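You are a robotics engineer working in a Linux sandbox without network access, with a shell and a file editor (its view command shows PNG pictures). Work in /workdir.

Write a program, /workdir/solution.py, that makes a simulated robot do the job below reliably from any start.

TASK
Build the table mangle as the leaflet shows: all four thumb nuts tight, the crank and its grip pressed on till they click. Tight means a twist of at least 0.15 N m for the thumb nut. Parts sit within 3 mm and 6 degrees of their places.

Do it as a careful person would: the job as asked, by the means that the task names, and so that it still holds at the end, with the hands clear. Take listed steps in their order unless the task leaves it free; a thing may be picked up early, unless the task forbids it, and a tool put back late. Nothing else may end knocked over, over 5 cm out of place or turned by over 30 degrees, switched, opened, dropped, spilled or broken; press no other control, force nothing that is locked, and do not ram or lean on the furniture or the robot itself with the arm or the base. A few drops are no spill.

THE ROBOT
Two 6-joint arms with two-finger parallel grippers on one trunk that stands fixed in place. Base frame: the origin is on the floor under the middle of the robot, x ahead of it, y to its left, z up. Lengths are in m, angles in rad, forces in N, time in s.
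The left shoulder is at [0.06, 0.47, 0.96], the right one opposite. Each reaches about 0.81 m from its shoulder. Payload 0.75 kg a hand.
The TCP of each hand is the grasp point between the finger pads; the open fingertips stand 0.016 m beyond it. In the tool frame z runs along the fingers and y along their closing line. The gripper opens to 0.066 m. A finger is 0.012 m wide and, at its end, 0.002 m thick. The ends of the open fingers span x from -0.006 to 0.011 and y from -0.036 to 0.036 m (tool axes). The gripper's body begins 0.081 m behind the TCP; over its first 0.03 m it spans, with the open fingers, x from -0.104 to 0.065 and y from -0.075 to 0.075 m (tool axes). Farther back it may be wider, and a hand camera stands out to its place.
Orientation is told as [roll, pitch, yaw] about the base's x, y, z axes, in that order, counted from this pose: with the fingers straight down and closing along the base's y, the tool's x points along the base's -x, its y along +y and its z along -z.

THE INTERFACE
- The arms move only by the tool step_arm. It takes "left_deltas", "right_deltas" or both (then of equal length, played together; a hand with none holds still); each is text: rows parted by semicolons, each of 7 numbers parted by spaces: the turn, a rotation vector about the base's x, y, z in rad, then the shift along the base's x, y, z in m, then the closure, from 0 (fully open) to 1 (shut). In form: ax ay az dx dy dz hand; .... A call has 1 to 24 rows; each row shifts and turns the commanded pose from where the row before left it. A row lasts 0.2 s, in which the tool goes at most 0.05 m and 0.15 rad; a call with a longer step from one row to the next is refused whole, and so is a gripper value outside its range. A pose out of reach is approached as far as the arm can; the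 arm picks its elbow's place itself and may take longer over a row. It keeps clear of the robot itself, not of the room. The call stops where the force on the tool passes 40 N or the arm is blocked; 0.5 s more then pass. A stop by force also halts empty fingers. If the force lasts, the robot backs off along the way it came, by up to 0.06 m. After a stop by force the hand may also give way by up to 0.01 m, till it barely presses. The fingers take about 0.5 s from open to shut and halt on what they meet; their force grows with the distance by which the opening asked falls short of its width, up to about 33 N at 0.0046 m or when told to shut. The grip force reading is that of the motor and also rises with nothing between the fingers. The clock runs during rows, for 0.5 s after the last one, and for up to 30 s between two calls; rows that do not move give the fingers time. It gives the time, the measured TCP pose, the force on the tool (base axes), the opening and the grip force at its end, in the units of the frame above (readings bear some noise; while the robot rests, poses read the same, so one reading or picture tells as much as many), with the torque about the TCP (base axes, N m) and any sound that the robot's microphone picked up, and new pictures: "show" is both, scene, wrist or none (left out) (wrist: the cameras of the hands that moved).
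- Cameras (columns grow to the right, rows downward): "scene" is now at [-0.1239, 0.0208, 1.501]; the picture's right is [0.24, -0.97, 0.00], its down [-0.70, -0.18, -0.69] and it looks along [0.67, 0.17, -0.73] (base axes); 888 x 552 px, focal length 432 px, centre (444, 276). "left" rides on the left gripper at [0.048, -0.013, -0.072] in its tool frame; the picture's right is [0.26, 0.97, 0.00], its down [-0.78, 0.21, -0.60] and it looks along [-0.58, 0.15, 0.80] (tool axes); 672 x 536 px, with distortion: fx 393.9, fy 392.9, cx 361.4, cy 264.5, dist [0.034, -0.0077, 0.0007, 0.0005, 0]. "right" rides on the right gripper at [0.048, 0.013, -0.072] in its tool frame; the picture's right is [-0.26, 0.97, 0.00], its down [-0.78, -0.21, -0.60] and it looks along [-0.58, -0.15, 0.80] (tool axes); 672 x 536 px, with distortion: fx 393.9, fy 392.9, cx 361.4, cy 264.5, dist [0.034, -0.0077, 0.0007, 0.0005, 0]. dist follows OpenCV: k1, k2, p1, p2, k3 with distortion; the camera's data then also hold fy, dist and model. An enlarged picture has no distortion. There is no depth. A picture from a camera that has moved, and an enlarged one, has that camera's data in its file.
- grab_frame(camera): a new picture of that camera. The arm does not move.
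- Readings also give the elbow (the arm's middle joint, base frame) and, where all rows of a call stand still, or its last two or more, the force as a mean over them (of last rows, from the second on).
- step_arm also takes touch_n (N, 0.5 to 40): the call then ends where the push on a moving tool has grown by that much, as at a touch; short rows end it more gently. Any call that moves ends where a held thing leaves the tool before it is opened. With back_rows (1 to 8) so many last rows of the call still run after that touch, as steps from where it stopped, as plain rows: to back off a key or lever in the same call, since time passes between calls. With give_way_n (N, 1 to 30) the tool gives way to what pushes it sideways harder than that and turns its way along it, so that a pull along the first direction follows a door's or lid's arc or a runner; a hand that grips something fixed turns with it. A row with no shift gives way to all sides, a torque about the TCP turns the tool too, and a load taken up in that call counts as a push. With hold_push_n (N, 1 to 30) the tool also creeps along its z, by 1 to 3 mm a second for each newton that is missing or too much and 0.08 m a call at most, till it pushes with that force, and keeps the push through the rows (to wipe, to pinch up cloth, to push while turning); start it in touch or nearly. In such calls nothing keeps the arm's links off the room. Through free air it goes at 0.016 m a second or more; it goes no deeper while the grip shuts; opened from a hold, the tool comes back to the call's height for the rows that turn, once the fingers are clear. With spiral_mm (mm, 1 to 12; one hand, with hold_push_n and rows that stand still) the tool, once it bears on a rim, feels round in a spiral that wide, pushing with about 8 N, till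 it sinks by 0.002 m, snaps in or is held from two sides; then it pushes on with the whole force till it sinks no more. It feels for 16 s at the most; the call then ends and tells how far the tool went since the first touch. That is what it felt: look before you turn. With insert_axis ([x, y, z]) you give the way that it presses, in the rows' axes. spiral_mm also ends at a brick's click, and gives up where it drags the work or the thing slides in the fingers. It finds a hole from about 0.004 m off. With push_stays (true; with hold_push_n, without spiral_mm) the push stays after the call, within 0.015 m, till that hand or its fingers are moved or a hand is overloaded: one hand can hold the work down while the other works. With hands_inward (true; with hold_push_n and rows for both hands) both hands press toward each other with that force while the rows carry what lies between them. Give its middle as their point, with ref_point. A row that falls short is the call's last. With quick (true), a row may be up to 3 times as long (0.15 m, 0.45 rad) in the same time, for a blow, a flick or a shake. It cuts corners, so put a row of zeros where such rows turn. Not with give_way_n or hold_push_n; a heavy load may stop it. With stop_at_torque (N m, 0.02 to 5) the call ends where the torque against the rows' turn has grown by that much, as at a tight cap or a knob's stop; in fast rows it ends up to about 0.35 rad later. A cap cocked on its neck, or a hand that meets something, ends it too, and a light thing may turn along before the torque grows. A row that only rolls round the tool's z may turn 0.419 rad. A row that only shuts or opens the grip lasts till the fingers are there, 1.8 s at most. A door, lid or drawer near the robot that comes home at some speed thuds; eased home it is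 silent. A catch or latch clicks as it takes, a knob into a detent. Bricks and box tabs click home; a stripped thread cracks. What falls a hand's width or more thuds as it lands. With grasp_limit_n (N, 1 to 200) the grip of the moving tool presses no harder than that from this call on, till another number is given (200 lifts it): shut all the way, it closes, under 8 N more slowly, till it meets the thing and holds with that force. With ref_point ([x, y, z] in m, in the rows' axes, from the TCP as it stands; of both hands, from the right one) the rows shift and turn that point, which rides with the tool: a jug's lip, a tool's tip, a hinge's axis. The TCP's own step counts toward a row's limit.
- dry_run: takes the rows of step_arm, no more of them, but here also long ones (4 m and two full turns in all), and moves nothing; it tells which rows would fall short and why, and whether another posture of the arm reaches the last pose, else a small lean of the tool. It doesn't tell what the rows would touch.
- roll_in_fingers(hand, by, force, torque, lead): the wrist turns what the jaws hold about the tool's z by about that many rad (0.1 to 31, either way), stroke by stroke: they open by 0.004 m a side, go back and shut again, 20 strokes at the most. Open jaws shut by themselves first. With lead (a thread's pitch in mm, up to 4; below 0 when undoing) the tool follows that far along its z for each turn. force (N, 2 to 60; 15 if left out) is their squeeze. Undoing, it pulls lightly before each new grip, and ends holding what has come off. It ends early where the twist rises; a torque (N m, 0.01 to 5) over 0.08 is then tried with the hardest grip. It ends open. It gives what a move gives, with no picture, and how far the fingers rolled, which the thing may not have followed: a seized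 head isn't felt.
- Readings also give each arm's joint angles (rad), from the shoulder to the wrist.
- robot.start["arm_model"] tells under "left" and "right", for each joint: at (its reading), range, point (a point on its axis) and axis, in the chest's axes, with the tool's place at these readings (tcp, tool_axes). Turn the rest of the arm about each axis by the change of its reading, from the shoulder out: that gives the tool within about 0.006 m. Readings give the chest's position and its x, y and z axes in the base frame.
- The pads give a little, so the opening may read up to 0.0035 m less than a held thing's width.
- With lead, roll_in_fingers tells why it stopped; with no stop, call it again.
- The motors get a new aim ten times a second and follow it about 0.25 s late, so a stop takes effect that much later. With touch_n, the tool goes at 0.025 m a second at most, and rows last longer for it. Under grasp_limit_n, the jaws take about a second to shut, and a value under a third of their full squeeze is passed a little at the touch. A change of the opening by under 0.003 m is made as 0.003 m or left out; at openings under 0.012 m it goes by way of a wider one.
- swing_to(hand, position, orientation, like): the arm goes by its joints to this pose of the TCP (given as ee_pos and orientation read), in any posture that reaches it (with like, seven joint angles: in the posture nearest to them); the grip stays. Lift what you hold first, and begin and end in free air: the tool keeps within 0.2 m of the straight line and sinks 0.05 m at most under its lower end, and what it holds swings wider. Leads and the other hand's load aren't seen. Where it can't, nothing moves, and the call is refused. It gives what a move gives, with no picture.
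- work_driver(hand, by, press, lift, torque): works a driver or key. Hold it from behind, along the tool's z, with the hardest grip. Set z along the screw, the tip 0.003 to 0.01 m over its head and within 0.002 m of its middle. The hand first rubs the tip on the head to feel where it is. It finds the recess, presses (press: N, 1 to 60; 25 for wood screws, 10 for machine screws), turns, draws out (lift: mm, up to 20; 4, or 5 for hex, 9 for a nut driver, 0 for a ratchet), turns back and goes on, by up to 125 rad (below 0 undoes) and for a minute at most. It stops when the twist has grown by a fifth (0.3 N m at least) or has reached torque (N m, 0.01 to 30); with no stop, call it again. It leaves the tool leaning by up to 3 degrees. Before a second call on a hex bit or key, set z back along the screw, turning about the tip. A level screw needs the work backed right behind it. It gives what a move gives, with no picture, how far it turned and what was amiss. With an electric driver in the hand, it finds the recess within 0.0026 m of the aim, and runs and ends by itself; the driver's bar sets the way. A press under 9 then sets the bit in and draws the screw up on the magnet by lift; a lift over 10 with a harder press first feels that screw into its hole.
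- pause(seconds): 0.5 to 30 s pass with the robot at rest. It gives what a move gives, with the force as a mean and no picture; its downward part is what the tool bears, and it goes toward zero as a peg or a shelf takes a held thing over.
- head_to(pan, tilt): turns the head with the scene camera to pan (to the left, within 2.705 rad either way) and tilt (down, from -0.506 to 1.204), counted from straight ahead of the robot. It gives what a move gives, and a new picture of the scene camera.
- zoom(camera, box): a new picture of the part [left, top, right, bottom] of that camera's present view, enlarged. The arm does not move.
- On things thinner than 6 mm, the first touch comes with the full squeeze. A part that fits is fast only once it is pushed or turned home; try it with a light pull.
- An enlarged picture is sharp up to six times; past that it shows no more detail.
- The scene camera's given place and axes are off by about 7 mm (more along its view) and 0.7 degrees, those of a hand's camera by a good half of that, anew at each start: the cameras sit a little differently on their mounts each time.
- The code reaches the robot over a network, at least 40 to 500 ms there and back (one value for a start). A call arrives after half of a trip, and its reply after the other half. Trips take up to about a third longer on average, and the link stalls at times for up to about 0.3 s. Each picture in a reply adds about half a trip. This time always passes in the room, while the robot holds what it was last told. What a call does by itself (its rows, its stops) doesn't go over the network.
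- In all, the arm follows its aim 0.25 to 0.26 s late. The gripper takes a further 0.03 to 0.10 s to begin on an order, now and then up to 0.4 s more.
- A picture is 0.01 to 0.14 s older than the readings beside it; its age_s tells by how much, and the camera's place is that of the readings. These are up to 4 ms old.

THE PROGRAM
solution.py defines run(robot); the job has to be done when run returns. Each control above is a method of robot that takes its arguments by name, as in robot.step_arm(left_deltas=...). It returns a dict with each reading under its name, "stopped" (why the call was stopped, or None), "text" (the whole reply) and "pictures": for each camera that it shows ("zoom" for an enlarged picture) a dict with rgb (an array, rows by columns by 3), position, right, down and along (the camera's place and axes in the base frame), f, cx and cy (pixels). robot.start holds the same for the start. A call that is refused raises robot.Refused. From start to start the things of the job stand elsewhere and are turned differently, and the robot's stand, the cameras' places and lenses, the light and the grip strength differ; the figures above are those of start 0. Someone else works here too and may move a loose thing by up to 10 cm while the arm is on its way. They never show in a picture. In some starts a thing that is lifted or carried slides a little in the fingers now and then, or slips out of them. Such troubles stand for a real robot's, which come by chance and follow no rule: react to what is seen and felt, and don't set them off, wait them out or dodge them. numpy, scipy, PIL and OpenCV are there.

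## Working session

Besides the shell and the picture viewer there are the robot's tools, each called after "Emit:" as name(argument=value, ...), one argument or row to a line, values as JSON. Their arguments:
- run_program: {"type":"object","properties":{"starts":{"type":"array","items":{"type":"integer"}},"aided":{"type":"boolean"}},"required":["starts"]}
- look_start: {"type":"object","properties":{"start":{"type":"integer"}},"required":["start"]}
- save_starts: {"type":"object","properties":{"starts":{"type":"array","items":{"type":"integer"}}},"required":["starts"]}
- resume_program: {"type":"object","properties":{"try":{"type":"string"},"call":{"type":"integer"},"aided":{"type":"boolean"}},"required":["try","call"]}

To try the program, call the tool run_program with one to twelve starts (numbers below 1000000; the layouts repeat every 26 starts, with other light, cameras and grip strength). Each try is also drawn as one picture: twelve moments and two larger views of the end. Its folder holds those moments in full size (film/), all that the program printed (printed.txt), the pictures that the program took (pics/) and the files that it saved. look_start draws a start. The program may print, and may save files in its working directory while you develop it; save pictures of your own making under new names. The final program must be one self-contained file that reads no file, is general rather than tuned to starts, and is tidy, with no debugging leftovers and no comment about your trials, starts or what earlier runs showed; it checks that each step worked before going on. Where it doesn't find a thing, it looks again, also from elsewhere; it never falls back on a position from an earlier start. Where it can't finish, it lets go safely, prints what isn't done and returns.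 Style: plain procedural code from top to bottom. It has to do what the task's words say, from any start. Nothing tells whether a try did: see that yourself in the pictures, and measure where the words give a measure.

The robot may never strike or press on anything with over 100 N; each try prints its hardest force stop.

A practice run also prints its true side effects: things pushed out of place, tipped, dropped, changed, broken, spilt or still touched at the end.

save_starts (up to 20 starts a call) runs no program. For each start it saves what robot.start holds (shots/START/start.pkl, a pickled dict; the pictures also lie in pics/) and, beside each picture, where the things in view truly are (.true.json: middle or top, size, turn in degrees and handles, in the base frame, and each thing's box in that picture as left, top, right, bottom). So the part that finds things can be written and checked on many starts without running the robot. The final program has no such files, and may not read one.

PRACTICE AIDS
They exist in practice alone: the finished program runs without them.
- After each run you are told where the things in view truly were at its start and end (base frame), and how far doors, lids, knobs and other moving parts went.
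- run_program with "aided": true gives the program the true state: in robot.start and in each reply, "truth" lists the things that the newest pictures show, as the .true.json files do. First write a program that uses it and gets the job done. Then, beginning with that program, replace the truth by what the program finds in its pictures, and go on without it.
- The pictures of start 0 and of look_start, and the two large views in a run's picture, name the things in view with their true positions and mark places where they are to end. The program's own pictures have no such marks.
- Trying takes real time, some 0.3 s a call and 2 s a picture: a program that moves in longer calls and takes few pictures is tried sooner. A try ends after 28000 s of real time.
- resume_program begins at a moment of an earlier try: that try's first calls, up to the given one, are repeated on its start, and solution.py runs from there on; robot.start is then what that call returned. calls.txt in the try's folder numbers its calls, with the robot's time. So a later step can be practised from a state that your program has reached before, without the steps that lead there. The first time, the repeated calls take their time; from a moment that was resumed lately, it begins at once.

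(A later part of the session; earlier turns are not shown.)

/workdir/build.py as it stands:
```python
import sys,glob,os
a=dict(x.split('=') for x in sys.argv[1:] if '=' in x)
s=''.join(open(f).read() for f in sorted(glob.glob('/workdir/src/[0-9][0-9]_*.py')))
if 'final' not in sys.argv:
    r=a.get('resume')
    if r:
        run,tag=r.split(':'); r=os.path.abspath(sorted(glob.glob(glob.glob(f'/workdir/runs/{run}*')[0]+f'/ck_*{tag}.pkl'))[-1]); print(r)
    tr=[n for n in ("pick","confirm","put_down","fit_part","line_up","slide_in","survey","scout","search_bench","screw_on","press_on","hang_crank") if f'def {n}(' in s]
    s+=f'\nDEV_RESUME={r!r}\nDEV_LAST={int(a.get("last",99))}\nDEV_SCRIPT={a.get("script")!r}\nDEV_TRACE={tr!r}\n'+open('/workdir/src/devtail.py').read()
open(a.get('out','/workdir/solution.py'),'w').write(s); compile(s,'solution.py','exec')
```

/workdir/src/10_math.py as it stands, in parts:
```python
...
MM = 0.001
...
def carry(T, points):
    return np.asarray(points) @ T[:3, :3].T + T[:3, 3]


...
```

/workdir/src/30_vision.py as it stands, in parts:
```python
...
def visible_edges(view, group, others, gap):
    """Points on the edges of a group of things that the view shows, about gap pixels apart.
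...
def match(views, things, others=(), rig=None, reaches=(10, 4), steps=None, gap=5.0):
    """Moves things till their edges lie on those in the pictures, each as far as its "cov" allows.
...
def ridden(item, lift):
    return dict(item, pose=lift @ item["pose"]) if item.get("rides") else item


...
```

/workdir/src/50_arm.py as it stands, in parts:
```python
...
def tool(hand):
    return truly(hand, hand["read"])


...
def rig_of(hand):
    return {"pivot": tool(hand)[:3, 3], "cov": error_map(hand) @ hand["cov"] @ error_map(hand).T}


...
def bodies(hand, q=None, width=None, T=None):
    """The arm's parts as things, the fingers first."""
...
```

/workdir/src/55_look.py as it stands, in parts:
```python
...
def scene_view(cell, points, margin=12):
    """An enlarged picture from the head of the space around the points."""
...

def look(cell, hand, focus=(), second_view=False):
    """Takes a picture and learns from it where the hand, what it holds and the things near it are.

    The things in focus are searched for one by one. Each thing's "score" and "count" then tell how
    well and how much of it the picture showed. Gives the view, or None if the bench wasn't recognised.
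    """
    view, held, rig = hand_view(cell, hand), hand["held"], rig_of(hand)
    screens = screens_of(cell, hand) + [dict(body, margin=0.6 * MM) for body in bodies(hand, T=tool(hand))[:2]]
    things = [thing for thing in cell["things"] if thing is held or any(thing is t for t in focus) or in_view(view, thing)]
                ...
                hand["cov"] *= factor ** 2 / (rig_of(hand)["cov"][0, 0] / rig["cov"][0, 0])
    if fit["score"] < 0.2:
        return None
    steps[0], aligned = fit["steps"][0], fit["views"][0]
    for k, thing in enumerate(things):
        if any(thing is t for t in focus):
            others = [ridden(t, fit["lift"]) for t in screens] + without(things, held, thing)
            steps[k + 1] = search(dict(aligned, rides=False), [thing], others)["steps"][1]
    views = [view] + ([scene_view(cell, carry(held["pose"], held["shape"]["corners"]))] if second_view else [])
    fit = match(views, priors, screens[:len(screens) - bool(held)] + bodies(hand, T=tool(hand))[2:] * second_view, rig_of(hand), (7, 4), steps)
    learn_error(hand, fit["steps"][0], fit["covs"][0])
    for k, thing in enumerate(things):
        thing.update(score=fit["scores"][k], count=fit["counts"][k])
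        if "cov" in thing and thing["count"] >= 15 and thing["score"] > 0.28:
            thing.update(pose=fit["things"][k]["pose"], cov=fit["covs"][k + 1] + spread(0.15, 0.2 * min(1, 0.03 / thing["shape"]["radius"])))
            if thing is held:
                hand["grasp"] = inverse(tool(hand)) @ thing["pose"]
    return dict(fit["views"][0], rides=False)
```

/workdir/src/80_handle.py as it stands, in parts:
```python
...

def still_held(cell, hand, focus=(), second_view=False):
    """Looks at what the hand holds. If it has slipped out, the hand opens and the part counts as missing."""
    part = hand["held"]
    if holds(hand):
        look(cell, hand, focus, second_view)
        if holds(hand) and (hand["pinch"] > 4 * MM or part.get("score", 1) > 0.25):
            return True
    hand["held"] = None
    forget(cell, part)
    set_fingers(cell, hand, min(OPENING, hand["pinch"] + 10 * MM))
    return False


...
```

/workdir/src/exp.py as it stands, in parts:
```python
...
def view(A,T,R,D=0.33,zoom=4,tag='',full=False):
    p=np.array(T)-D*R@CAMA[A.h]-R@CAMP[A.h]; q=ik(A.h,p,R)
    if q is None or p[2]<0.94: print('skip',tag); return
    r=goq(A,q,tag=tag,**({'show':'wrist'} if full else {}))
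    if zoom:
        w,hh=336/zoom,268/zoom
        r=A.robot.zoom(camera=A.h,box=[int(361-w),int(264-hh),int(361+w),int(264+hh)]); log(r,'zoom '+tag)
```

```bash
cd /workdir && cat src/30_vision.py src/40_find.py
```

```text
# ---------------------------------------------------------------- pictures

def view_of(picture):
    """A picture without distortion, with its camera's pose."""
    rgb, f, cx, cy = np.ascontiguousarray(picture["rgb"]), picture["f"], picture["cx"], picture["cy"]
    valid = np.ones(rgb.shape[:2], np.uint8)
    if "dist" in picture:
        lens = np.array([[f, 0, cx], [0, picture["fy"], cy], [0, 0, 1]])
        plain = np.array([[f, 0, cx], [0, f, cy], [0, 0, 1]])
        maps = cv2.initUndistortRectifyMap(lens, np.array(picture["dist"], float), None, plain, rgb.shape[1::-1], cv2.CV_32FC1)
        rgb, valid = cv2.remap(rgb, *maps, cv2.INTER_CUBIC), cv2.remap(valid, *maps, cv2.INTER_NEAREST)
    u, _, vt = np.linalg.svd(np.column_stack([picture["right"], picture["down"], picture["along"]]))
    told = pose(picture["position"], u @ vt)
    valid = cv2.erode(valid, np.ones((7, 7), np.uint8), borderValue=0)
    return {"rgb": rgb, "valid": valid, "f": f, "centre": np.array([cx, cy]) - 0.5, "told": told, "pose": told, "smooth": {}}


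def project(view, points):
    local = carry(inverse(view["pose"]), points)
    return view["centre"] + view["f"] * local[..., :2] / np.maximum(local[..., 2:], 0.005), local[..., 2]


def sight_line(view, pixel):
    return unit(view["pose"][:3, :3] @ np.r_[(np.asarray(pixel) - view["centre"]) / view["f"], 1])


def smoothed(view, blur):
    """The picture with its dark tones lifted, blurred by so many pixels."""
    if blur not in view["smooth"]:
        tones = np.log(np.arange(256, dtype=np.float32) + 45) * 110
        view["smooth"][blur] = cv2.GaussianBlur(tones[view["rgb"]], (0, 0), blur)
    return view["smooth"][blur]


def hidden(view, points, pixels, things):
    """Which points the things hide from the camera."""
    out = np.zeros(len(points), bool)
    if not len(points):
        return out
    low, high = pixels.min(0), pixels.max(0)
    for thing in things:
        model, back = thing["shape"], inverse(thing["pose"])
        middle, distance = project(view, middle_of(thing))
        reach = 2 * view["f"] * model["radius"] / max(distance - model["radius"], 1e-4)
        if not in_view(view, thing) or np.any(middle + reach < low) or np.any(middle - reach > high):
            continue
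        eye, local = carry(back, view["pose"][:3, 3]), carry(back, points)
        local = local + unit(eye - local) * 0.25 * MM
        for body in model["solids"]:
            outline, depth = project(view, carry(thing["pose"], body["corners"]))
            near = ~out
            if depth.min() > 0.006:
                near &= np.all((pixels >= outline.min(0)) & (pixels <= outline.max(0)), axis=1)
            if near.any() and depth.max() > 0:
                normals, offsets = body["planes"][:, :3], body["planes"][:, 3] + 0.04 * MM - thing.get("margin", 0)
                start, end = local[near] @ normals.T + offsets, normals @ eye + offsets
                crossing = start / np.where(np.abs(start - end) < 1e-12, 1e-12, start - end)
                enter = np.where(start > 0, np.where(end < start, crossing, 9), 0).max(axis=1)
                leave = np.where((end > 0) & (start <= 0), crossing, 1).min(axis=1)
                out[near] = (enter < leave) & (end.max() > 0)
    return out


def visible_edges(view, group, others, gap):
    """Points on the edges of a group of things that the view shows, about gap pixels apart.

    Gives the points, their edges' normals in the picture (outward on an outline), whether they lie
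    on an outline, and the thing that each belongs to.
    """
    found, height, width = [np.zeros((0, 9))], *view["valid"].shape
    for index, thing in enumerate(group):
        if not in_view(view, thing):
            continue
        model, T = thing["shape"], thing["pose"]
        to_eye = carry(inverse(T), view["pose"][:3, 3]) - model["points"]
        distance = np.linalg.norm(to_eye, axis=1)
        f1, f2 = (model["n1"] * to_eye).sum(1) / distance, (model["n2"] * to_eye).sum(1) / distance
        outline = (f1 > 0) != (f2 > 0)
        keep = (outline | (np.minimum(f1, f2) > 0.08) & model["sharp"]) & (model["rank"] * gap * distance < model["length"] * view["f"])
        points, along = carry(T, model["points"][keep]), model["along"][keep] @ T[:3, :3].T
        outward = (model["n1"] + model["n2"])[keep] @ T[:3, :3].T
        pixels, depth = project(view, points)
        tangent = project(view, points + along * 1e-4)[0] - pixels
        normals = unit(tangent[:, ::-1] * [1, -1])
        normals *= np.where(((project(view, points + outward * 1e-4)[0] - pixels) * normals).sum(1) < 0, -1, 1)[:, None]
        column, row = np.clip(np.round(pixels), 0, [width - 1, height - 1]).astype(int).T
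        good = (depth > 0.02) & (view["valid"][row, column] > 0) & (np.linalg.norm(tangent, axis=1) * depth > 0.25e-4 * view["f"])
        found.append(np.c_[points, normals, outline[keep], np.full(len(points), index), pixels][good])
    found = np.vstack(found)
    found = found[~hidden(view, found[:, :3], found[:, 7:], list(group) + list(others))]
    return found[:, :3], found[:, 3:5], found[:, 5] > 0, found[:, 6].astype(int)


def edge_candidates(view, pixels, normals, reach):
    """For each pixel the strongest edges across its normal: their offsets and strengths (0 to 1)."""
    blur = 0.7 if reach < 8 else 1.2 if reach < 20 else 2.0
    stride = 0.5 if reach < 8 else 1.0
    offsets = np.arange(-reach - 1, reach + 1.01, stride)
    line = pixels[:, None] + offsets[None, :, None] * normals[:, None]
    image, tangents = smoothed(view, blur), normals[:, None, ::-1] * [1, -1]
    slopes = [np.gradient(cv2.remap(image, (line + side * blur * tangents).astype(np.float32), None, cv2.INTER_CUBIC,
                                    borderMode=cv2.BORDER_REPLICATE), stride, axis=1) for side in (-2.0, 0.0, 2.0)]
    slope = np.linalg.norm(sum(slopes) / 3, axis=2) - 0.25 * np.linalg.norm(slopes[0] - slopes[2], axis=2)
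    left, middle, right = slope[:, :-2], slope[:, 1:-1], slope[:, 2:]
    peaks = np.where((middle > left) & (middle >= right), np.maximum(middle - 0.6, 0), 0)
    best = np.argsort(-peaks, axis=1)[:, :5]
    left, middle, right, peaks = (np.take_along_axis(a, best, 1) for a in (left, middle, right, peaks))
    exact = 0.5 * (left - right) / np.minimum(left - 2 * middle + right, -1e-6)
    return offsets[1:-1][best] + stride * np.clip(exact, -0.5, 0.5), peaks / (peaks + 4.0 / blur)


def edge_slopes(view, points, normals, pivot):
    """How far a step about the pivot moves the points across their edges, in pixels."""
    R = view["pose"][:3, :3]
    local = (points - view["pose"][:3, 3]) @ R
    across = np.c_[normals, -(normals * local[:, :2]).sum(1) / local[:, 2]] * view["f"] / local[:, 2:] @ R.T
    return np.c_[across, np.cross(points - pivot, across)]


def in_view(view, thing):
    local, radius = carry(inverse(view["pose"]), middle_of(thing)), thing["shape"]["radius"]
    low, high = -view["centre"] / view["f"], (view["valid"].shape[::-1] - view["centre"]) / view["f"]
    return bool(np.all(local[:2] - low * local[2] > -radius * np.hypot(1, low)) and np.all(high * local[2] - local[:2] > -radius * np.hypot(1, high)))


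def match(views, things, others=(), rig=None, reaches=(10, 4), steps=None, gap=5.0):
    """Moves things till their edges lie on those in the pictures, each as far as its "cov" allows.

    The rig, a hand or the head, may move as well and takes along the views and things that ride on
    it. steps[0] is the rig's step about its pivot and steps[1:] are those of the things about their
    middles. Each thing gets a score, the share of its edge points that found an edge.
    """
    rig = rig or {"pivot": np.zeros(3)}
    steps = np.zeros((len(things) + 1, 6)) if steps is None else steps.copy()
    pivots = [rig["pivot"]] + [middle_of(thing) for thing in things]
    free = [k for k, item in enumerate([rig] + things) if "cov" in item]
    weight = block_diag(*[np.linalg.inv(([rig] + things)[k]["cov"]) for k in free])
    riding = np.array([thing.get("rides", False) for thing in things], int)
    seen, hits, owners = 0 * weight, np.zeros(0), np.zeros(0, int)
    for reach in tuple(reaches) + (None,):
        lift = nudge(steps[0], pivots[0])
        here = [ridden(dict(thing, pose=nudge(step, pivot) @ thing["pose"]), lift) for thing, step, pivot in zip(things, steps[1:], pivots[1:])]
        shifted = [ridden(view, lift) for view in views]
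        if reach is None:
            break
        data = []
        for view in shifted:
            points, normals, _, owner = visible_edges(view, here, [ridden(thing, lift) for thing in others], gap if reach < 8 else 1.5 * gap)
            if len(points):
                slopes = np.zeros((len(points), len(steps), 6))
                slopes[:, 0] = edge_slopes(view, points, normals, pivots[0] + steps[0, :3]) * (riding[owner] - view.get("rides", 0))[:, None]
                slopes[np.arange(len(points)), owner + 1] = edge_slopes(view, points, normals, np.array([middle_of(t) for t in here])[owner])
                data.append((slopes[:, free].reshape(len(points), -1), owner, *edge_candidates(view, project(view, points)[0], normals, reach)))
        if not data:
            continue
        slopes, owners, offsets, strengths = (np.concatenate(part) for part in zip(*data))
        step = np.zeros(len(weight))
        for width in np.geomspace(reach / 2, max(0.7, reach / 7), 7):
            share = strengths * np.exp(-0.5 * ((offsets - (slopes @ step)[:, None]) / width) ** 2)
            total = share.sum(1) + 1e-9
            trust = total / (total + 0.2) * np.minimum(total, 1) / (2 * width) ** 2
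            seen = slopes.T @ (slopes * trust[:, None])
            step = np.linalg.solve(seen + weight, slopes.T @ (trust * (share * offsets).sum(1) / total) - weight @ steps[free].ravel())
        steps[free] += step.reshape(-1, 6)
        hits = (strengths * np.exp(-0.5 * (offsets - (slopes @ step)[:, None]) ** 2)).max(axis=1)
    covs = np.linalg.inv(seen + weight)
    covs = {k: covs[6 * n:6 * n + 6, 6 * n:6 * n + 6] for n, k in enumerate(free)}
    counts = np.bincount(owners, minlength=len(things))
    scores = np.bincount(owners, hits, len(things)) / np.maximum(counts, 1)
    return {"steps": steps, "things": here, "views": shifted, "covs": covs, "scores": scores, "counts": counts, "lift": lift,
            "score": hits.sum() / (len(hits) + 5), "strain": float(steps[free].ravel() @ weight @ steps[free].ravel())}


def ridden(item, lift):
    return dict(item, pose=lift @ item["pose"]) if item.get("rides") else item


def edge_fields(image, blur=1.0):
    """How strongly each pixel lies on an edge, as the cosine and sine of twice the edge's angle."""
    gx, gy = cv2.Sobel(image, -1, 1, 0) / 8, cv2.Sobel(image, -1, 0, 1) / 8
    xx, xy, yy = (gx * gx).sum(2), (gx * gy).sum(2), (gy * gy).sum(2)
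    power = np.sqrt(xx + yy) + 1e-6
    return [cv2.GaussianBlur(a / power / (power + 6), (0, 0), blur) for a in (xx - yy, 2 * xy)]


def best_shifts(view, group, others, reach, count):
    """The shifts in the picture, of up to reach pixels, at which the group's edges meet most edges."""
    scale = max(1, int(round(reach / 20)))
    points, normals, _, _ = visible_edges(view, group, others, 3.0 * scale)
    if len(points) < 8:
        return []
    half = int(reach / scale) + 1
    if ("fields", scale) not in view["smooth"]:
        view["smooth"]["fields", scale] = edge_fields(smoothed(view, 0.7 if scale == 1 else 0.6 * scale)[::scale, ::scale])
    fields = [np.pad(field, (half, half + 1)) for field in view["smooth"]["fields", scale]]
    total = np.zeros((2 * half + 1,) * 2, np.float32)
    for (u, v), (nx, ny) in zip(np.round(project(view, points)[0] / scale).astype(int), normals):
        window = np.s_[v:v + 2 * half + 1, u:u + 2 * half + 1]
        total += (nx * nx - ny * ny) * fields[0][window] + 2 * nx * ny * fields[1][window]
    rows, columns = np.nonzero(total == cv2.dilate(total, np.ones((5, 5), np.uint8)))
    order = np.argsort(-total[rows, columns])[:count]
    return [(total[rows[k], columns[k]] / len(points), (np.array([columns[k], rows[k]]) - half) * scale) for k in order]


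def search(view, things, others=(), rig=None, count=3):
    """Like match, from several starts. What may be far off is the rig or, with none, the one thing."""
    points = visible_edges(view, things, others, 8.0)[0]
    if len(points) < 4:
        return match([view], things, others, rig, (4,))
    cov, pivot, row, sign = (rig["cov"], rig["pivot"], 0, -1) if rig else (things[0]["cov"], middle_of(things[0]), 1, 1)
    slopes = np.stack([sign * edge_slopes(view, points, np.tile(axis, (len(points), 1)), pivot) for axis in np.eye(2)], axis=1)
    common = slopes.mean(0)
    gain = cov @ common.T @ np.linalg.inv(common @ cov @ common.T + np.eye(2))
    reach = min(3 * np.sqrt(np.linalg.eigvalsh(common @ cov @ common.T)[-1]), 160)
    rest = np.linalg.cholesky(cov - gain @ common @ cov + 1e-12 * np.eye(6))
    _, sizes, modes = np.linalg.svd(slopes.reshape(-1, 6) @ rest / np.sqrt(len(points)), full_matrices=False)
    starts = []
    for share in (0, -1, 1, -2, 2)[:1 if sizes[0] < 3 else 3 if sizes[0] < 6 else 5] if reach > 6 else ():
        steps = np.zeros((len(things) + 1, 6))
        steps[row] = share * rest @ modes[0]
        bent = match([view], things, others, rig, (), steps)
        for value, shift in best_shifts(bent["views"][0], bent["things"], [ridden(t, bent["lift"]) for t in others], reach, count):
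            start = steps.copy()
            start[row] += gain @ shift
            starts.append((value, start))
    starts.sort(key=lambda start: -start[0])
    starts = [start for value, start in starts[:count] if value > 0.75 * starts[0][0]] or [None]
    reaches = (int(np.clip(2.5 * sizes[0], 8, 30)), 8, 4)[int(sizes[0] < 4):]
    return max((match([view], things, others, rig, reaches, start) for start in starts), key=lambda fit: fit["score"] - 0.002 * fit["strain"])


def silhouette(view, things, scale=1):
    """The pixels that the things cover."""
    mask = np.zeros(view["valid"][::scale, ::scale].shape, np.uint8)
    for thing in things:
        for body in thing["shape"]["solids"] if in_view(view, thing) else ():
            pixels, depth = project(view, carry(thing["pose"], body["corners"]))
            if depth.max() > 0.01:
                cv2.fillConvexPoly(mask, cv2.convexHull(np.round(pixels / scale * 8).astype(np.int32)), 1, shift=3)
    return mask


# ---------------------------------------------------------------- finding loose parts

RESTING = spread((1.5, 1.5, 0.25), (0.4, 0.4, 4))
LEANING = spread(2.5, 6)
TEMPLATES = {}


def ramp(values, low, high):
    return np.clip((values - low) / (high - low), 0, 1)


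def colour_masks(view, things):
    """How well each pixel has each of the parts' colours, judged against the wood of the board."""
    tones = np.log(cv2.GaussianBlur(view["rgb"], (0, 0), 1.0).astype(np.float32) + 8)
    warm = (tones[..., 0] - tones[..., 2] > 0.3) & (view["valid"] > 0)
    bare = warm & (silhouette(view, things[:1]) > silhouette(view, [t for t in things[1:] if t["name"] != "table"]))
    tones = tones - (np.median(tones[bare], axis=0) if bare.sum() > 2000 else [5.25, 5.05, 4.6])
    light, red, yellow = tones.mean(2), tones[..., 0] - tones[..., 1], tones[..., 1] - tones[..., 2]
    grey = ramp(yellow, -0.08, -0.22) * ramp(red - 0.4 * yellow, -0.2, -0.1) * ramp(red, 0.45, 0.3) * ramp(yellow, -0.75, -0.6)
    return {"brass": ramp(yellow + 0.12 * light, 0.14, 0.34), "red": ramp(red, 0.35, 0.6) * ramp(yellow, 0.4, 0.2),
            "green": ramp(red, -0.28, -0.4) * ramp(yellow, -0.42, -0.3), "blue": ramp(yellow, -0.6, -0.8), "steel": grey,
            "cream": grey * ramp(light, -0.7, -0.3),
            "black": np.maximum(grey * ramp(light, -0.2, -0.6), ramp(light, -1.1, -1.6) * ramp(yellow, 0.45, 0.25) * ramp(np.abs(red), 0.5, 0.3))}


def sphere(count):
    k = np.arange(count) + 0.5
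    z, a = 1 - 2 * k / count, k * np.pi * (3 - np.sqrt(5))
    return np.c_[np.sqrt(1 - z * z) * np.cos(a), np.sqrt(1 - z * z) * np.sin(a), z]


SIGHTS = sphere(200)


def template(name, sight):
    """80 edge points of a part as seen along one of the SIGHTS: place, normal, whether on the outline."""
    if (name, sight) not in TEMPLATES:
        model, R = SHAPES[name], turn_between(Z, SIGHTS[sight])
        view = {"pose": pose(model["middle"] - SIGHTS[sight] * model["radius"] * 15, R), "f": 1500.0,
                "centre": np.array([120.0, 120.0]), "valid": np.ones((240, 240), np.uint8)}
        points, normals, outline, _ = visible_edges(view, [thing_at(name, np.eye(4))], [], 4.0)
        inside = cv2.erode(silhouette(view, [thing_at(name, np.eye(4))]), np.ones((5, 5), np.uint8))
        column, row = np.round(project(view, points)[0] + 2 * normals).astype(int).T
        rows = np.c_[points - model["middle"], normals @ R[:, :2].T, outline & (inside[row, column] == 0)]
        TEMPLATES[name, sight] = rows[np.linspace(0, len(rows) - 1, 80).astype(int)]
    return TEMPLATES[name, sight]


def on_level(view, pixel, height):
    eye, line = view["pose"][:3, 3], sight_line(view, pixel)
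    return eye + line * (height - eye[2]) / min(line[2], -0.05)


def likely_turns(view, name, mask, free, centre, turns, count):
    """Of the given orientations, the few that best explain the picture near centre, with their pixels."""
    half, slack, (pixel, depth) = 27, 14, project(view, centre)
    scale = 24 * depth / (view["f"] * SHAPES[name]["radius"])
    size = 2 * (half + slack) + 1
    warp = np.c_[scale * np.eye(2), half + slack - scale * pixel]
    image = smoothed(view, max(0.7, round(0.5 / scale, 1)))
    image, mask, free = (cv2.warpAffine(a, warp, (size, size), borderMode=cv2.BORDER_REPLICATE) for a in (image, mask, free))
    mask = cv2.GaussianBlur(mask, (0, 0), 1.3)
    fields = np.stack(edge_fields(image, 0.8) + [-0.2 * cv2.Sobel(mask, -1, 1, 0), -0.2 * cv2.Sobel(mask, -1, 0, 1)]) * free
    windows = np.lib.stride_tricks.sliding_window_view(fields, (2 * slack + 1,) * 2, axis=(1, 2)).reshape(-1, (2 * slack + 1) ** 2)
    turns = np.array(turns)
    rows = np.array([template(name, sight) for sight in np.argmax(unit(centre - view["pose"][:3, 3]) @ turns @ SIGHTS.T, axis=1)])
    points = centre + rows[..., :3] @ turns.transpose(0, 2, 1)
    pixels = project(view, points)[0]
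    nx, ny = np.moveaxis(unit(project(view, points + 1e-4 * rows[..., 3:6] @ turns.transpose(0, 2, 1))[0] - pixels), 2, 0)
    column, row = np.moveaxis(np.clip(np.round((pixels - pixel) * scale).astype(int) + half, 0, 2 * half), 2, 0)
    outline = rows[..., 6] / np.maximum(rows[..., 6].mean(1, keepdims=True), 0.2)
    weights = np.stack([nx * nx - ny * ny, 2 * nx * ny, nx * outline, ny * outline], axis=2).astype(np.float32)
    cells = (row * (2 * half + 1) + column)[..., None] + np.arange(4) * (2 * half + 1) ** 2
    values = csr_matrix((weights.ravel(), cells.ravel(), np.arange(len(turns) + 1) * 320), (len(turns), len(windows))) @ windows / 80
    best, found = values.max(1), []
    for k in np.argsort(-best)[:40 * count]:
        if len(found) < count and best[k] > 0.8 * best.max() and all(turn_apart(name, turns[k], R) > 25 * DEG for R, _ in found):
            shift = np.array(divmod(values[k].argmax(), 2 * slack + 1))[::-1] - slack
            found.append((turns[k], pixel + shift / scale))
    return found


def come_to_rest(view, thing, supports):
    """Slides a thing along the line of sight till it lies on something."""
    line, corners = unit(middle_of(thing) - view["pose"][:3, 3]), carry(thing["pose"], thing["shape"]["corners"])
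    line = line / -min(line[2], -0.2)
    lowest = pose(line * (corners[:, 2].min() + 10 * MM)) @ thing["pose"]
    low, high = 0.0, 0.0
    while high < 40 * MM and gap_to(dict(thing, pose=pose(-line * high) @ lowest), supports, MM) < -0.7 * MM:
        low, high = high, high + 2.5 * MM
    for _ in range(4 if high else 0):
        half = (low + high) / 2
        low, high = (half, high) if gap_to(dict(thing, pose=pose(-line * half) @ lowest), supports, MM) < -0.7 * MM else (low, half)
    T = pose(-line * (high + 0.6 * MM * (high > 0))) @ lowest
    return dict(thing, pose=T)


def rating(view, thing, score, mask, free):
    """How well a fitted thing explains the picture: by its edges and by its colour."""
    inside = silhouette(view, [thing])
    reach = 1 + 2 * int(0.12 * np.sqrt(inside.sum()) + 1)
    shown, near = inside * free, (cv2.dilate(inside, np.ones((reach, reach), np.uint8)) - inside) * free
    agreement = (mask * shown).sum() / (shown.sum() + (mask * near).sum() + 1)
    return float(score * np.sqrt(agreement) * min(1.0, shown.sum() / (0.7 * inside.sum() + 1)) ** 0.5)


def fitted(view, thing, things, mask, free):
    fit = match([view], [thing], things, None, (max(5, int(thing["shape"]["radius"] * 0.15 * view["f"] / project(view, middle_of(thing))[1])), 6, 4), gap=3.0)
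    thing = fit["things"][0]
    return dict(thing, rating=rating(view, thing, fit["score"], mask, free) - 0.03 * thing["leaning"])


def identify(view, name, pixel, things, mask, free, thorough=True):
    """The pose of a part of this kind that best explains the picture around a pixel."""
    kind, found = KINDS[name], []
    centre = on_level(view, pixel, min(SHAPES[name]["high"] - SHAPES[name]["low"]) / 2)
    for R, at in likely_turns(view, name, mask, free, centre, lying_turns(name, 48), 4):
        thing = thing_at(name, centred(name, R, on_level(view, at, centre[2])), cov=spread((3, 3, 0.25), (0.4, 0.4, 8)), leaning=False)
        found.append(fitted(view, come_to_rest(view, thing, things), things, mask, free))
    best = max(found, key=lambda thing: thing["rating"], default={"rating": 0})
    crowd = [t for t in things if t["name"] not in ("board", "table")]
    may_lean = found and (abs(edge_distance(centre)) < SHAPES[name]["radius"] or gap_to(best, crowd, 2 * MM) < 2 * MM)
    if best["rating"] > 0.15 and (may_lean or thorough and best["rating"] < 0.4) and SHAPES[name]["radius"] < 0.05:
        turns = ([turn_between(kind["axis"], axis) for axis in sphere(400)] if "axis" in kind else
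                 [yaw @ turn_between(down, -Z) for down in sphere(150) for yaw in spins(Z, 24)])
        for R, at in likely_turns(view, name, mask, free, centre, turns, 5):
            thing = thing_at(name, centred(name, R, on_level(view, at, centre[2])), cov=spread(2, 10), leaning=True)
            for _ in range(2):
                thing = fitted(view, come_to_rest(view, thing, things), things, mask, free)
            found.append(thing)
    return max(found, key=lambda thing: thing["rating"], default=None)


def edge_distance(point):
    """How far within the board's outline a point lies."""
    board = SHAPES["board"]
    return float(np.min(np.r_[point[:2] - board["low"][:2], board["high"][:2] - point[:2]]))


def blobs(view, name, mask, count):
    """The pixels around which the mask has about as much of its colour as such a part shows."""
    model, distance = SHAPES[name], project(view, on_level(view, np.array(mask.shape[::-1]) / 2, 0))[1]
    size = model["radius"] * view["f"] / distance
    step = max(1, int(size / 8))
    density = cv2.GaussianBlur(cv2.blur(mask, (step, step))[::step, ::step], (0, 0), 0.45 * size / step, borderType=cv2.BORDER_CONSTANT)
    sides = np.sort(model["high"] - model["low"])
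    least = 0.1 * min(1.0, sides[0] * sides[2] / model["radius"] ** 2)
    rows, columns = np.nonzero((density == cv2.dilate(density, np.ones((7, 7), np.uint8))) & (density > least))
    peaks = [np.array([columns[k], rows[k]]) * float(step) for k in np.argsort(-density[rows, columns])[:count]]
    if model["radius"] > 0.03:
        _, _, boxes, _ = cv2.connectedComponentsWithStats(cv2.morphologyEx((mask > 0.5).astype(np.uint8), cv2.MORPH_CLOSE, np.ones((5, 5), np.uint8)))
        boxes = [box for box in boxes[1:] if 0.9 * size < np.hypot(box[2], box[3]) < 3 * size and box[4] > least * size ** 2]
        peaks = [box[:2] + box[2:4] / 2 for box in boxes[:count]] + peaks[:count - 2]
    return peaks


def missing(things):
    return [name for name, kind in KINDS.items() for _ in range(kind["count"] - sum(t["name"] == name for t in things))]


def find_parts(views, things, screens):
    """Adds to things the parts that are missing from them and that the views show."""
    masks = [colour_masks(view, things + screens) for view in views]
    zone = thing_at("table", np.eye(4))
    zones = [silhouette(view, [zone, dict(zone, pose=spot(0, 0, 28))]) for view in views]
    for names in (("frame", "drive roller", "top roller", "top bar", "drip pan"),
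                  ("buffer", "grip", "lower bearing", "upper bearing", "thumb nut", "crank")):
        found, names = [], [name for name in names if name in missing(things)]
        for view, colours, zone in zip(views, masks, zones):
            solid_things = [t for t in things + screens if t["name"] not in ("board", "table")]
            free = (view["valid"] > silhouette(view, [t for t in solid_things if t["name"] not in ("holders", "leaflet", "drip pan")])).astype(np.float32)
            unexplained = zone * (1 - cv2.dilate(silhouette(view, solid_things), np.ones((5, 5), np.uint8))) * view["valid"]
            for name in names:
                mask, at_home = colours[KINDS[name]["colour"]].astype(np.float32), 0
                for home in KINDS[name]["homes"]:
                    thing = thing_at(name, home, cov=spread((1, 1, 0.25), (0.4, 0.4, 1.5)), leaning=False)
                    if in_view(view, thing) and view["valid"][tuple(np.clip(project(view, middle_of(thing))[0].astype(int), 0, np.array(mask.shape[::-1]) - 1))[::-1]]:
                        found.append(fitted(view, thing, [t for t in things if t["name"] != "holders"] + screens, mask, free))
                        found[-1]["rating"] *= 1.2
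                        at_home += found[-1]["rating"] > 0.4
                if at_home < KINDS[name]["count"]:
                    found += [identify(view, name, pixel, things + screens, mask, free) for pixel in blobs(view, name, mask * unexplained, KINDS[name]["count"] + 3)]
        new = []
        for thing in sorted(filter(None, found), key=lambda thing: -thing["rating"]):
            if thing["rating"] > 0.25 and thing["name"] in missing(things) and gap_to(thing, [t for t in things if t["name"] in KINDS], MM) > -3 * MM \
                    and all(norm(middle_of(thing) - middle_of(other)) > 15 * MM for other in new):
                new.append(dict(thing, cov=LEANING if thing["leaning"] else RESTING))
                things.append(new[-1])
```

View /workdir/start0/pics/000_scene.png

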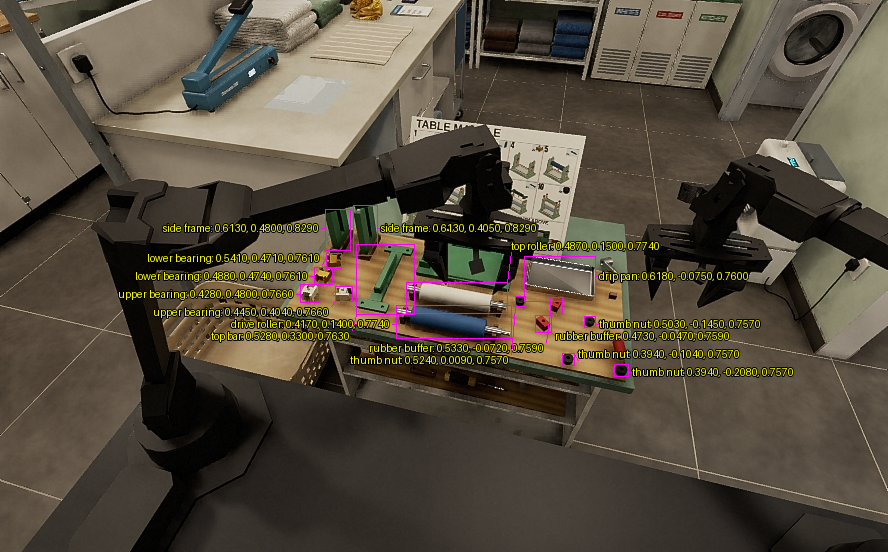

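```bash
cd /workdir; ls pics | head -80; ls runs; cat ov.py mv.py
```

```text
all0.png
all1.png
all2.png
m.png
m1.png
m2.png
sL0.png
sL1.png
sR0.png
sR1.png
002_start1
004_start0
005_start1
006_start1
007_start0
007_start10
007_start11
007_start12
007_start2
007_start3
007_start4
007_start5
007_start6
007_start7
007_start8
007_start9
008_start13
008_start14
008_start15
008_start16
008_start17
008_start18
008_start19
008_start20
008_start21
008_start22
008_start23
008_start25
009_start1
009_start28
009_start55
010_start1
011_start1
012_start2
from dev import *
d=glob.glob(f'runs/{sys.argv[1]}*')[0]; ims=[]; lab=[]; S=float(os.environ.get('S',1))
F=sorted(glob.glob(d+'/ov/*.jpg')); N=np.array([int(f[-8:-4]) for f in F])
for a in sys.argv[2:]:
    k=np.abs(N-int(a)).argmin(); im=Image.open(F[k]); im=im.point(lambda v:255*(v/255)**.8); ims.append(im.resize((int(im.width*S),int(im.height*S)),Image.LANCZOS)); lab.append(N[k])
sheet(ims,cols=min(len(ims),2 if S>.8 else 3 if S>.55 else 4),labels=lab)
from dev import *
M=pickle.load(open(glob.glob(f'runs/{sys.argv[1]}*')[0]+'/moves.pkl','rb')); a,b=int(sys.argv[2]),int(sys.argv[3])
f=lambda v:' '.join('%4.0f'%x for x in v*1000)
for m in M:
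    if a<=m['call']<=b: print(m['call'],m['side'][0],'%2d'%len(m['path']),'C' if m['contact'] else ' ','want',f(m['path'][-1]-m['q']),'| over',f((m['end']-m['path'][-1])),'| aim-q',f(m['aim']-m['q']),'| fr',f(m['fr']))
```

```bash
cd /workdir && sed -n 1,200p runs/012_start2/log.txt | cut -c1-220 | awk 'NR>22 && NR<85'
```

```text
   7   13   find 0.1s missing []
   7   13  SCOUT
   8   35   move r 19 by [ -49.7  386.3 -102.2] miss [ 1.1 -1.5 -8.7] F [-1.5, -3.0, -3.0] 
   9   35   mount True [-0.9 -0.1  6. ] [ 0.2  0.1 -0.2]
  10   35   look r 0.4s [-4.3  1.4  2.7] [ 0.9  0.  -5.3] 
  10   35  SCOUT
  11   40   move r 13 by [ 90.9 137.8 -16.4] miss [-1.1 -0.7 -2.7] F [-7.3, -15.6, -5.8] 
  12   40   look r 0.2s [ 1.  -0.5  0.2] [ 0.5  1.4 -0.2] 
  12   40  SCOUT
  14   46   move r 22 by [ 167.3 -215.     8.7] miss [-2.9  2.1 -4.4] F [-5.2, -3.7, -4.6] 
  15   46   look r 0.3s [ 2.3 -0.9  0.4] [ 0.2 -0.5  0. ] 
  15   46  SCOUT
  16   52   move r 21 by [-204.  -308.2  121.8] miss [ 4.9  1.  13. ] F [2.6, -0.8, -1.5] 
  17   56   move l 12 by [  77.8 -242.2  -89.8] miss [ 0.4 -2.7 -1.4] F [2.3, -1.6, 1.5] 
  18   56   mount True [ 0.6 -2.6  4.4] [ 0.4 -0.1 -0.1]
  19   56   look l 0.4s [-1.7 -2.1 -0.8] [-0.  -1.6  1.4] 
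  19   56  SCOUT
  20   60   move l 12 by [159.  160.1 -16.5] miss [ 1.9 -2.  -5.5] F [-1.5, -0.6, -3.6] 
  21   60   look l 0.6s [0.9 2.  0.7] [ 1.4 -0.8 -0.3] 
  21   60  SCOUT
  23   68   move l 25 by [  -3.1 -261.1  -12.8] miss [-2.6  2.9  1.8] F [-7.0, 1.9, -3.2] 
  24   68   look l 0.2s [-1.1 -2.   2. ] [-0.7  0.3 -0. ] 
  24   68  origin [457.2 198.5 751.3]
  24   68  === STEP 0 ('drip pan', 0) real 76 cpu 20
  24   68  plan drip pan [   9.4 -226.    -0.1] [ -1.2   0.2 179.4] 0.2s left cost 0.6 n1 w1 z@pick [ 0. -3. -9.] z@stop [-0. -3. -9.] goal
  24   68  PICK
  25   70   fingers 66.0 -> 66.0 0.2
  26   74   move l 14 by [  -5.8 -327.3 -132.6] miss [-2.9  4.7 -5.5] F [-10.6, 9.5, -0.2] 
  26   74   CONFIRM
  27   74    look l 0.3s [-1.6 -1.2  0.4] [-0.2  0.8  0.6]  | drip pan 0.68/94 [ 0.9 -0.1 -0. ] [0.  0.1 0.3]
  27   74   confirm = True
  28   76   fingers 15.4 -> 15.6 0.1
  29   78   move l 5 by [  4.9 -15.  -20.9] miss [ 1.4 -0.2 -2.3] F [7.0, -7.2, -0.2] 
  30   78   look l 0.1s [-0.   0.2  0. ] [-0.1  0.   0. ]  | drip pan 0.70/85 [0. 0. 0.] [ 0.1  0.  -0. ]
  33   83   settle [-1.  -0.2  0.8  0.1  0.1 -0. ] -> 0.2 in 3
  34   84   move l 3 by [  0.1  -5.4 -14.9] miss [-1.1  0.6 -0. ] F [-12.6, 12.7, 0.9] 
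  35   84   look l 0.1s [-0.1  0.1 -0.2] [-0.1 -0.   0.2]  | drip pan 0.70/85 [ 0. -0. -0.] [-0.  -0.  -0.1]
  38   89   settle [ 1.  -0.5  1.  -0.1 -0.  -0.1] -> 0.6 in 3
  39   90   fingers 0.0 -> 2.4 32.7
  40   93   move l 8 by [ 0.  0. 45.] miss [ -1.1   1.2 -12.1] F [0.7, -0.6, -5.3] 
  41   93   look l 0.2s [-0.  -0.3  0.4] [-0.   0.  -0.1] | held 0.70/37 [-0.1 -0.3  0.2] [ 0.1 -0.2 -0.4]
  41   93  pick = True
  41   93  plan drip pan [   9.4 -224.8   32.7] [  -0.4    1.1 -179.9] 0.0s left cost 0.2 n1 w1 z@pick [-0. -3. -9.] z@stop [-0. -4. -9.] goal
  41   93  FIT_PART
  42   97   move l 13 by [ -9.4 225.5  28.8] miss [ 1.  -4.5 15. ] F [0.3, -0.8, -4.8] 
  43   97   look l 0.3s [-0.2  2.4 -1. ] [ 0.5 -0.1  0.5] | held 0.70/37 [-0.1 -0.1  0.1] [-0.2  0.1  0.1]
  43   97   LINE_UP
  44  100    move l 5 by [ -1.3   1.3 -26.8] miss [-1.2  1.5  2.5] F [-3.6, 2.4, -3.3] 
  45  100    look l 0.2s [-0.2  0.1  0.1] [-0.  -0.1  0. ] | held 0.71/37 [-0. -0.  0.] [-0.1  0.   0. ]
  46  102    move l 2 by [  1.2  -1.4 -11.5] miss [-1.3  0.5 -2.3] F [0.7, -0.1, -2.0] 
  47  102    look l 0.2s [ 0.2 -0.1  0.1] [ 0.1 -0.1 -0.1] | held 0.73/38 [-0. -0.  0.] [-0. -0.  0.]
  48  104    settle [ 1.1 -0.   0.6 -0.3 -0.6  0.5] -> 0.6 in 1
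  49  104    look l 0.2s [-0.   0.4  0.2] [ 0.1  0.  -0. ] | held 0.73/38 [-0. -0.  0.] [-0. -0.  0.]
  49  104   line_up = True
  49  104   SLIDE_IN
  50  106    move l 4 by [ 0.  -0.7 -8.5] miss [0.6 0.4 2.5] F [-7.6, 2.9, -3.2] C
  52  107    look l 0.2s [-0.3  0.  -0. ] [ 0.  -0.1  0. ] | held 0.73/38 [-0. -0.  0.] [-0. -0.  0.]
  53  109    move l 4 by [ -0.   -0.7 -17.7] miss [ 2.2 -0.8  3.3] F [1.8, -1.8, -1.4] C
  55  110    look l 0.2s [-0.8 -0.4 -0.7] [ 0.1 -0.2 -0. ] | held 0.71/38 [ 0. -0. -0.] [ 0.1  0.1 -0. ]
  56  112    move l 2 by [-1.2  1.7 -5.8] miss [ 2.2 -0.8  3.9] F [-4.9, 1.6, -0.2] C
  58  113    look l 0.2s [-0.1  0.1 -0.1] [ 0.  -0.1 -0. ] | held 0.71/38 [ 0.   0.1 -0. ] [ 0.   0.1 -0. ]
  58  113   slide_in = True
```

```bash
cd /workdir && S=.7 python ov.py 012 27 35 41 49 58 63 && sed -n 85,92p runs/012_start2/log.txt | cut -c1-220
```

```text
  60  115   fingers 7.9 -> 8.7 0.0
  61  117   move l 3 by [-0.2  4.2 11.2] miss [ 2.9 -1.   2.8] F [-1.6, 1.1, -2.1] 
  62  119   move l 3 by [-0.9 11.7 30.8] miss [ 0.6 -0.5  0.7] F [5.7, -2.0, -0.5] 
  63  119   look l 0.3s [ 0.6 -0.5  1.6] [ 0.1  0.  -0.4]  | drip pan 0.65/97 [ 1.1 -0.   0.9] [ 0.1 -0.  -0.6]
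  63  119   seated True [ 3.9 -2.  18.4] [-0.4 -1.1 -1.2] seat [ 0.   0.  16.2] [0. 0. 0.]
  63  119   seated True [ 3.9 -2.  18.4] [-0.4 -1.1 -1.2] seat [ 0.   0.  16.2] [0. 0. 0.]
  63  119  fit_part = True
  63  119  === STEP 1 ('frame', -1) real 139 cpu 23
```

View /workdir/pics/m.png

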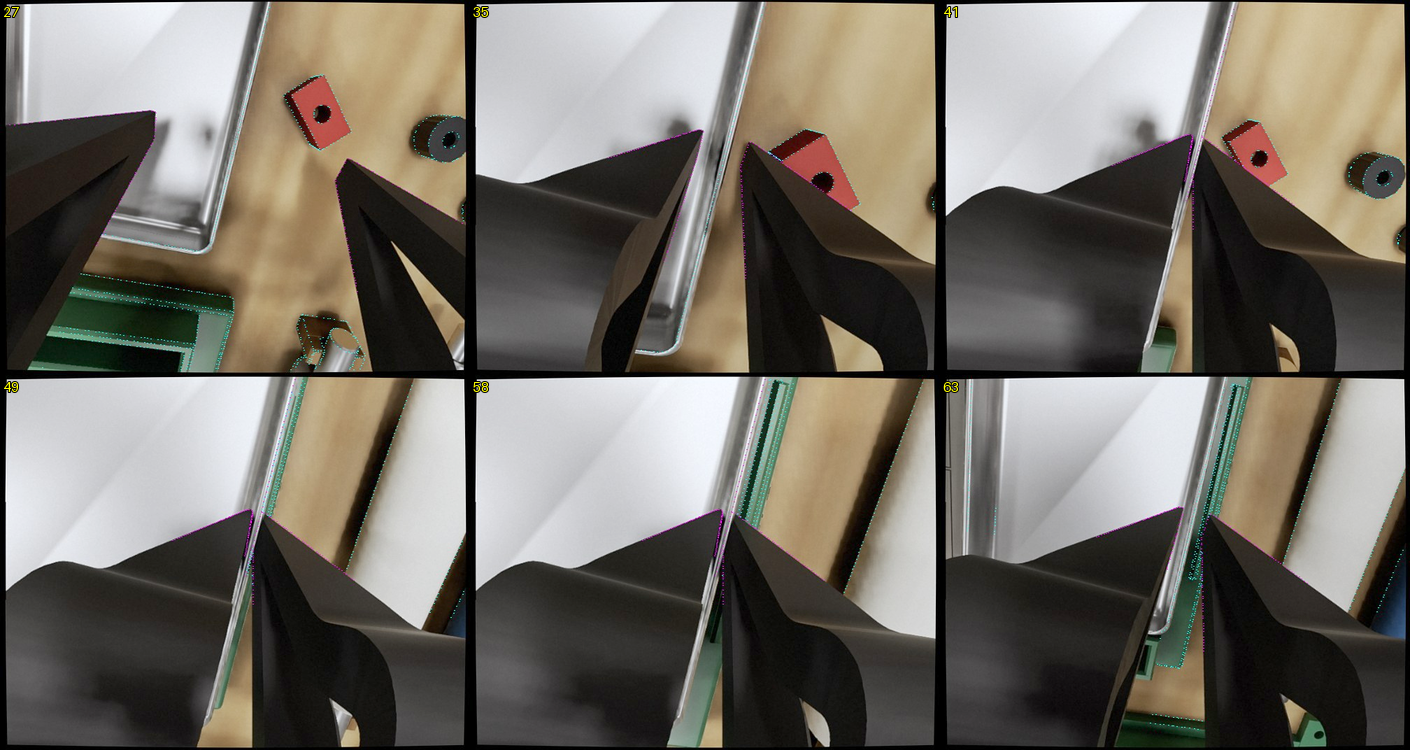

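```bash
cd /workdir && python - <<'E'
import re
p='src/55_look.py'; s=open(p).read()
s=s.replace('''def look(cell, hand, focus=(), second_view=False):''','''def look(cell, hand, focus=()):''')
s=s.replace('''    views = [view] + ([scene_view(cell, carry(held["pose"], held["shape"]["corners"]))] if second_view else [])
    fit = match(views, priors, screens[:len(screens) - bool(held)] + bodies(hand, T=tool(hand))[2:] * second_view, rig_of(hand), (7, 4), steps)
''','''    wide_things = [thing for thing in things if thing["name"] == "drip pan" and (thing is held or any(thing is t for t in focus))]
    views = [view] + [dict(scene_view(cell, carry(t["pose"], t["shape"]["corners"])), screens=bodies(hand, T=tool(hand))[2:]) for t in wide_things]
    fit = match(views, priors, screens[:len(screens) - bool(held)], rig_of(hand), (12, 7, 4) if wide_things else (7, 4), steps)
''')
open(p,'w').write(s)
p='src/30_vision.py'; s=open(p).read()
s=s.replace('''            points, normals, _, owner = visible_edges(view, here, [ridden(thing, lift) for thing in others], gap if reach < 8 else 1.5 * gap)''',
'''            screens = [ridden(thing, lift) for thing in list(others) + view.get("screens", [])]
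            points, normals, _, owner = visible_edges(view, here, screens, gap if reach < 8 else 1.5 * gap)''')
open(p,'w').write(s)
p='src/80_handle.py'; s=open(p).read()
s=s.replace('def still_held(cell, hand, focus=(), second_view=False):','def still_held(cell, hand, focus=()):').replace('look(cell, hand, focus, second_view)','look(cell, hand, focus)')
open(p,'w').write(s)
p='src/85_mount.py'; s=open(p).read()
s=s.replace(' < 2.8 * MM + 2 * MM * (name == "drip pan") \\',' < 2.5 * MM \\')
open(p,'w').write(s)
p='src/devtail.py'; s=open(p).read()
s=s.replace(', focus=(), second_view=False',', focus=()')
open(p,'w').write(s)
E
python build.py last=12
```

```text
(no output)
```

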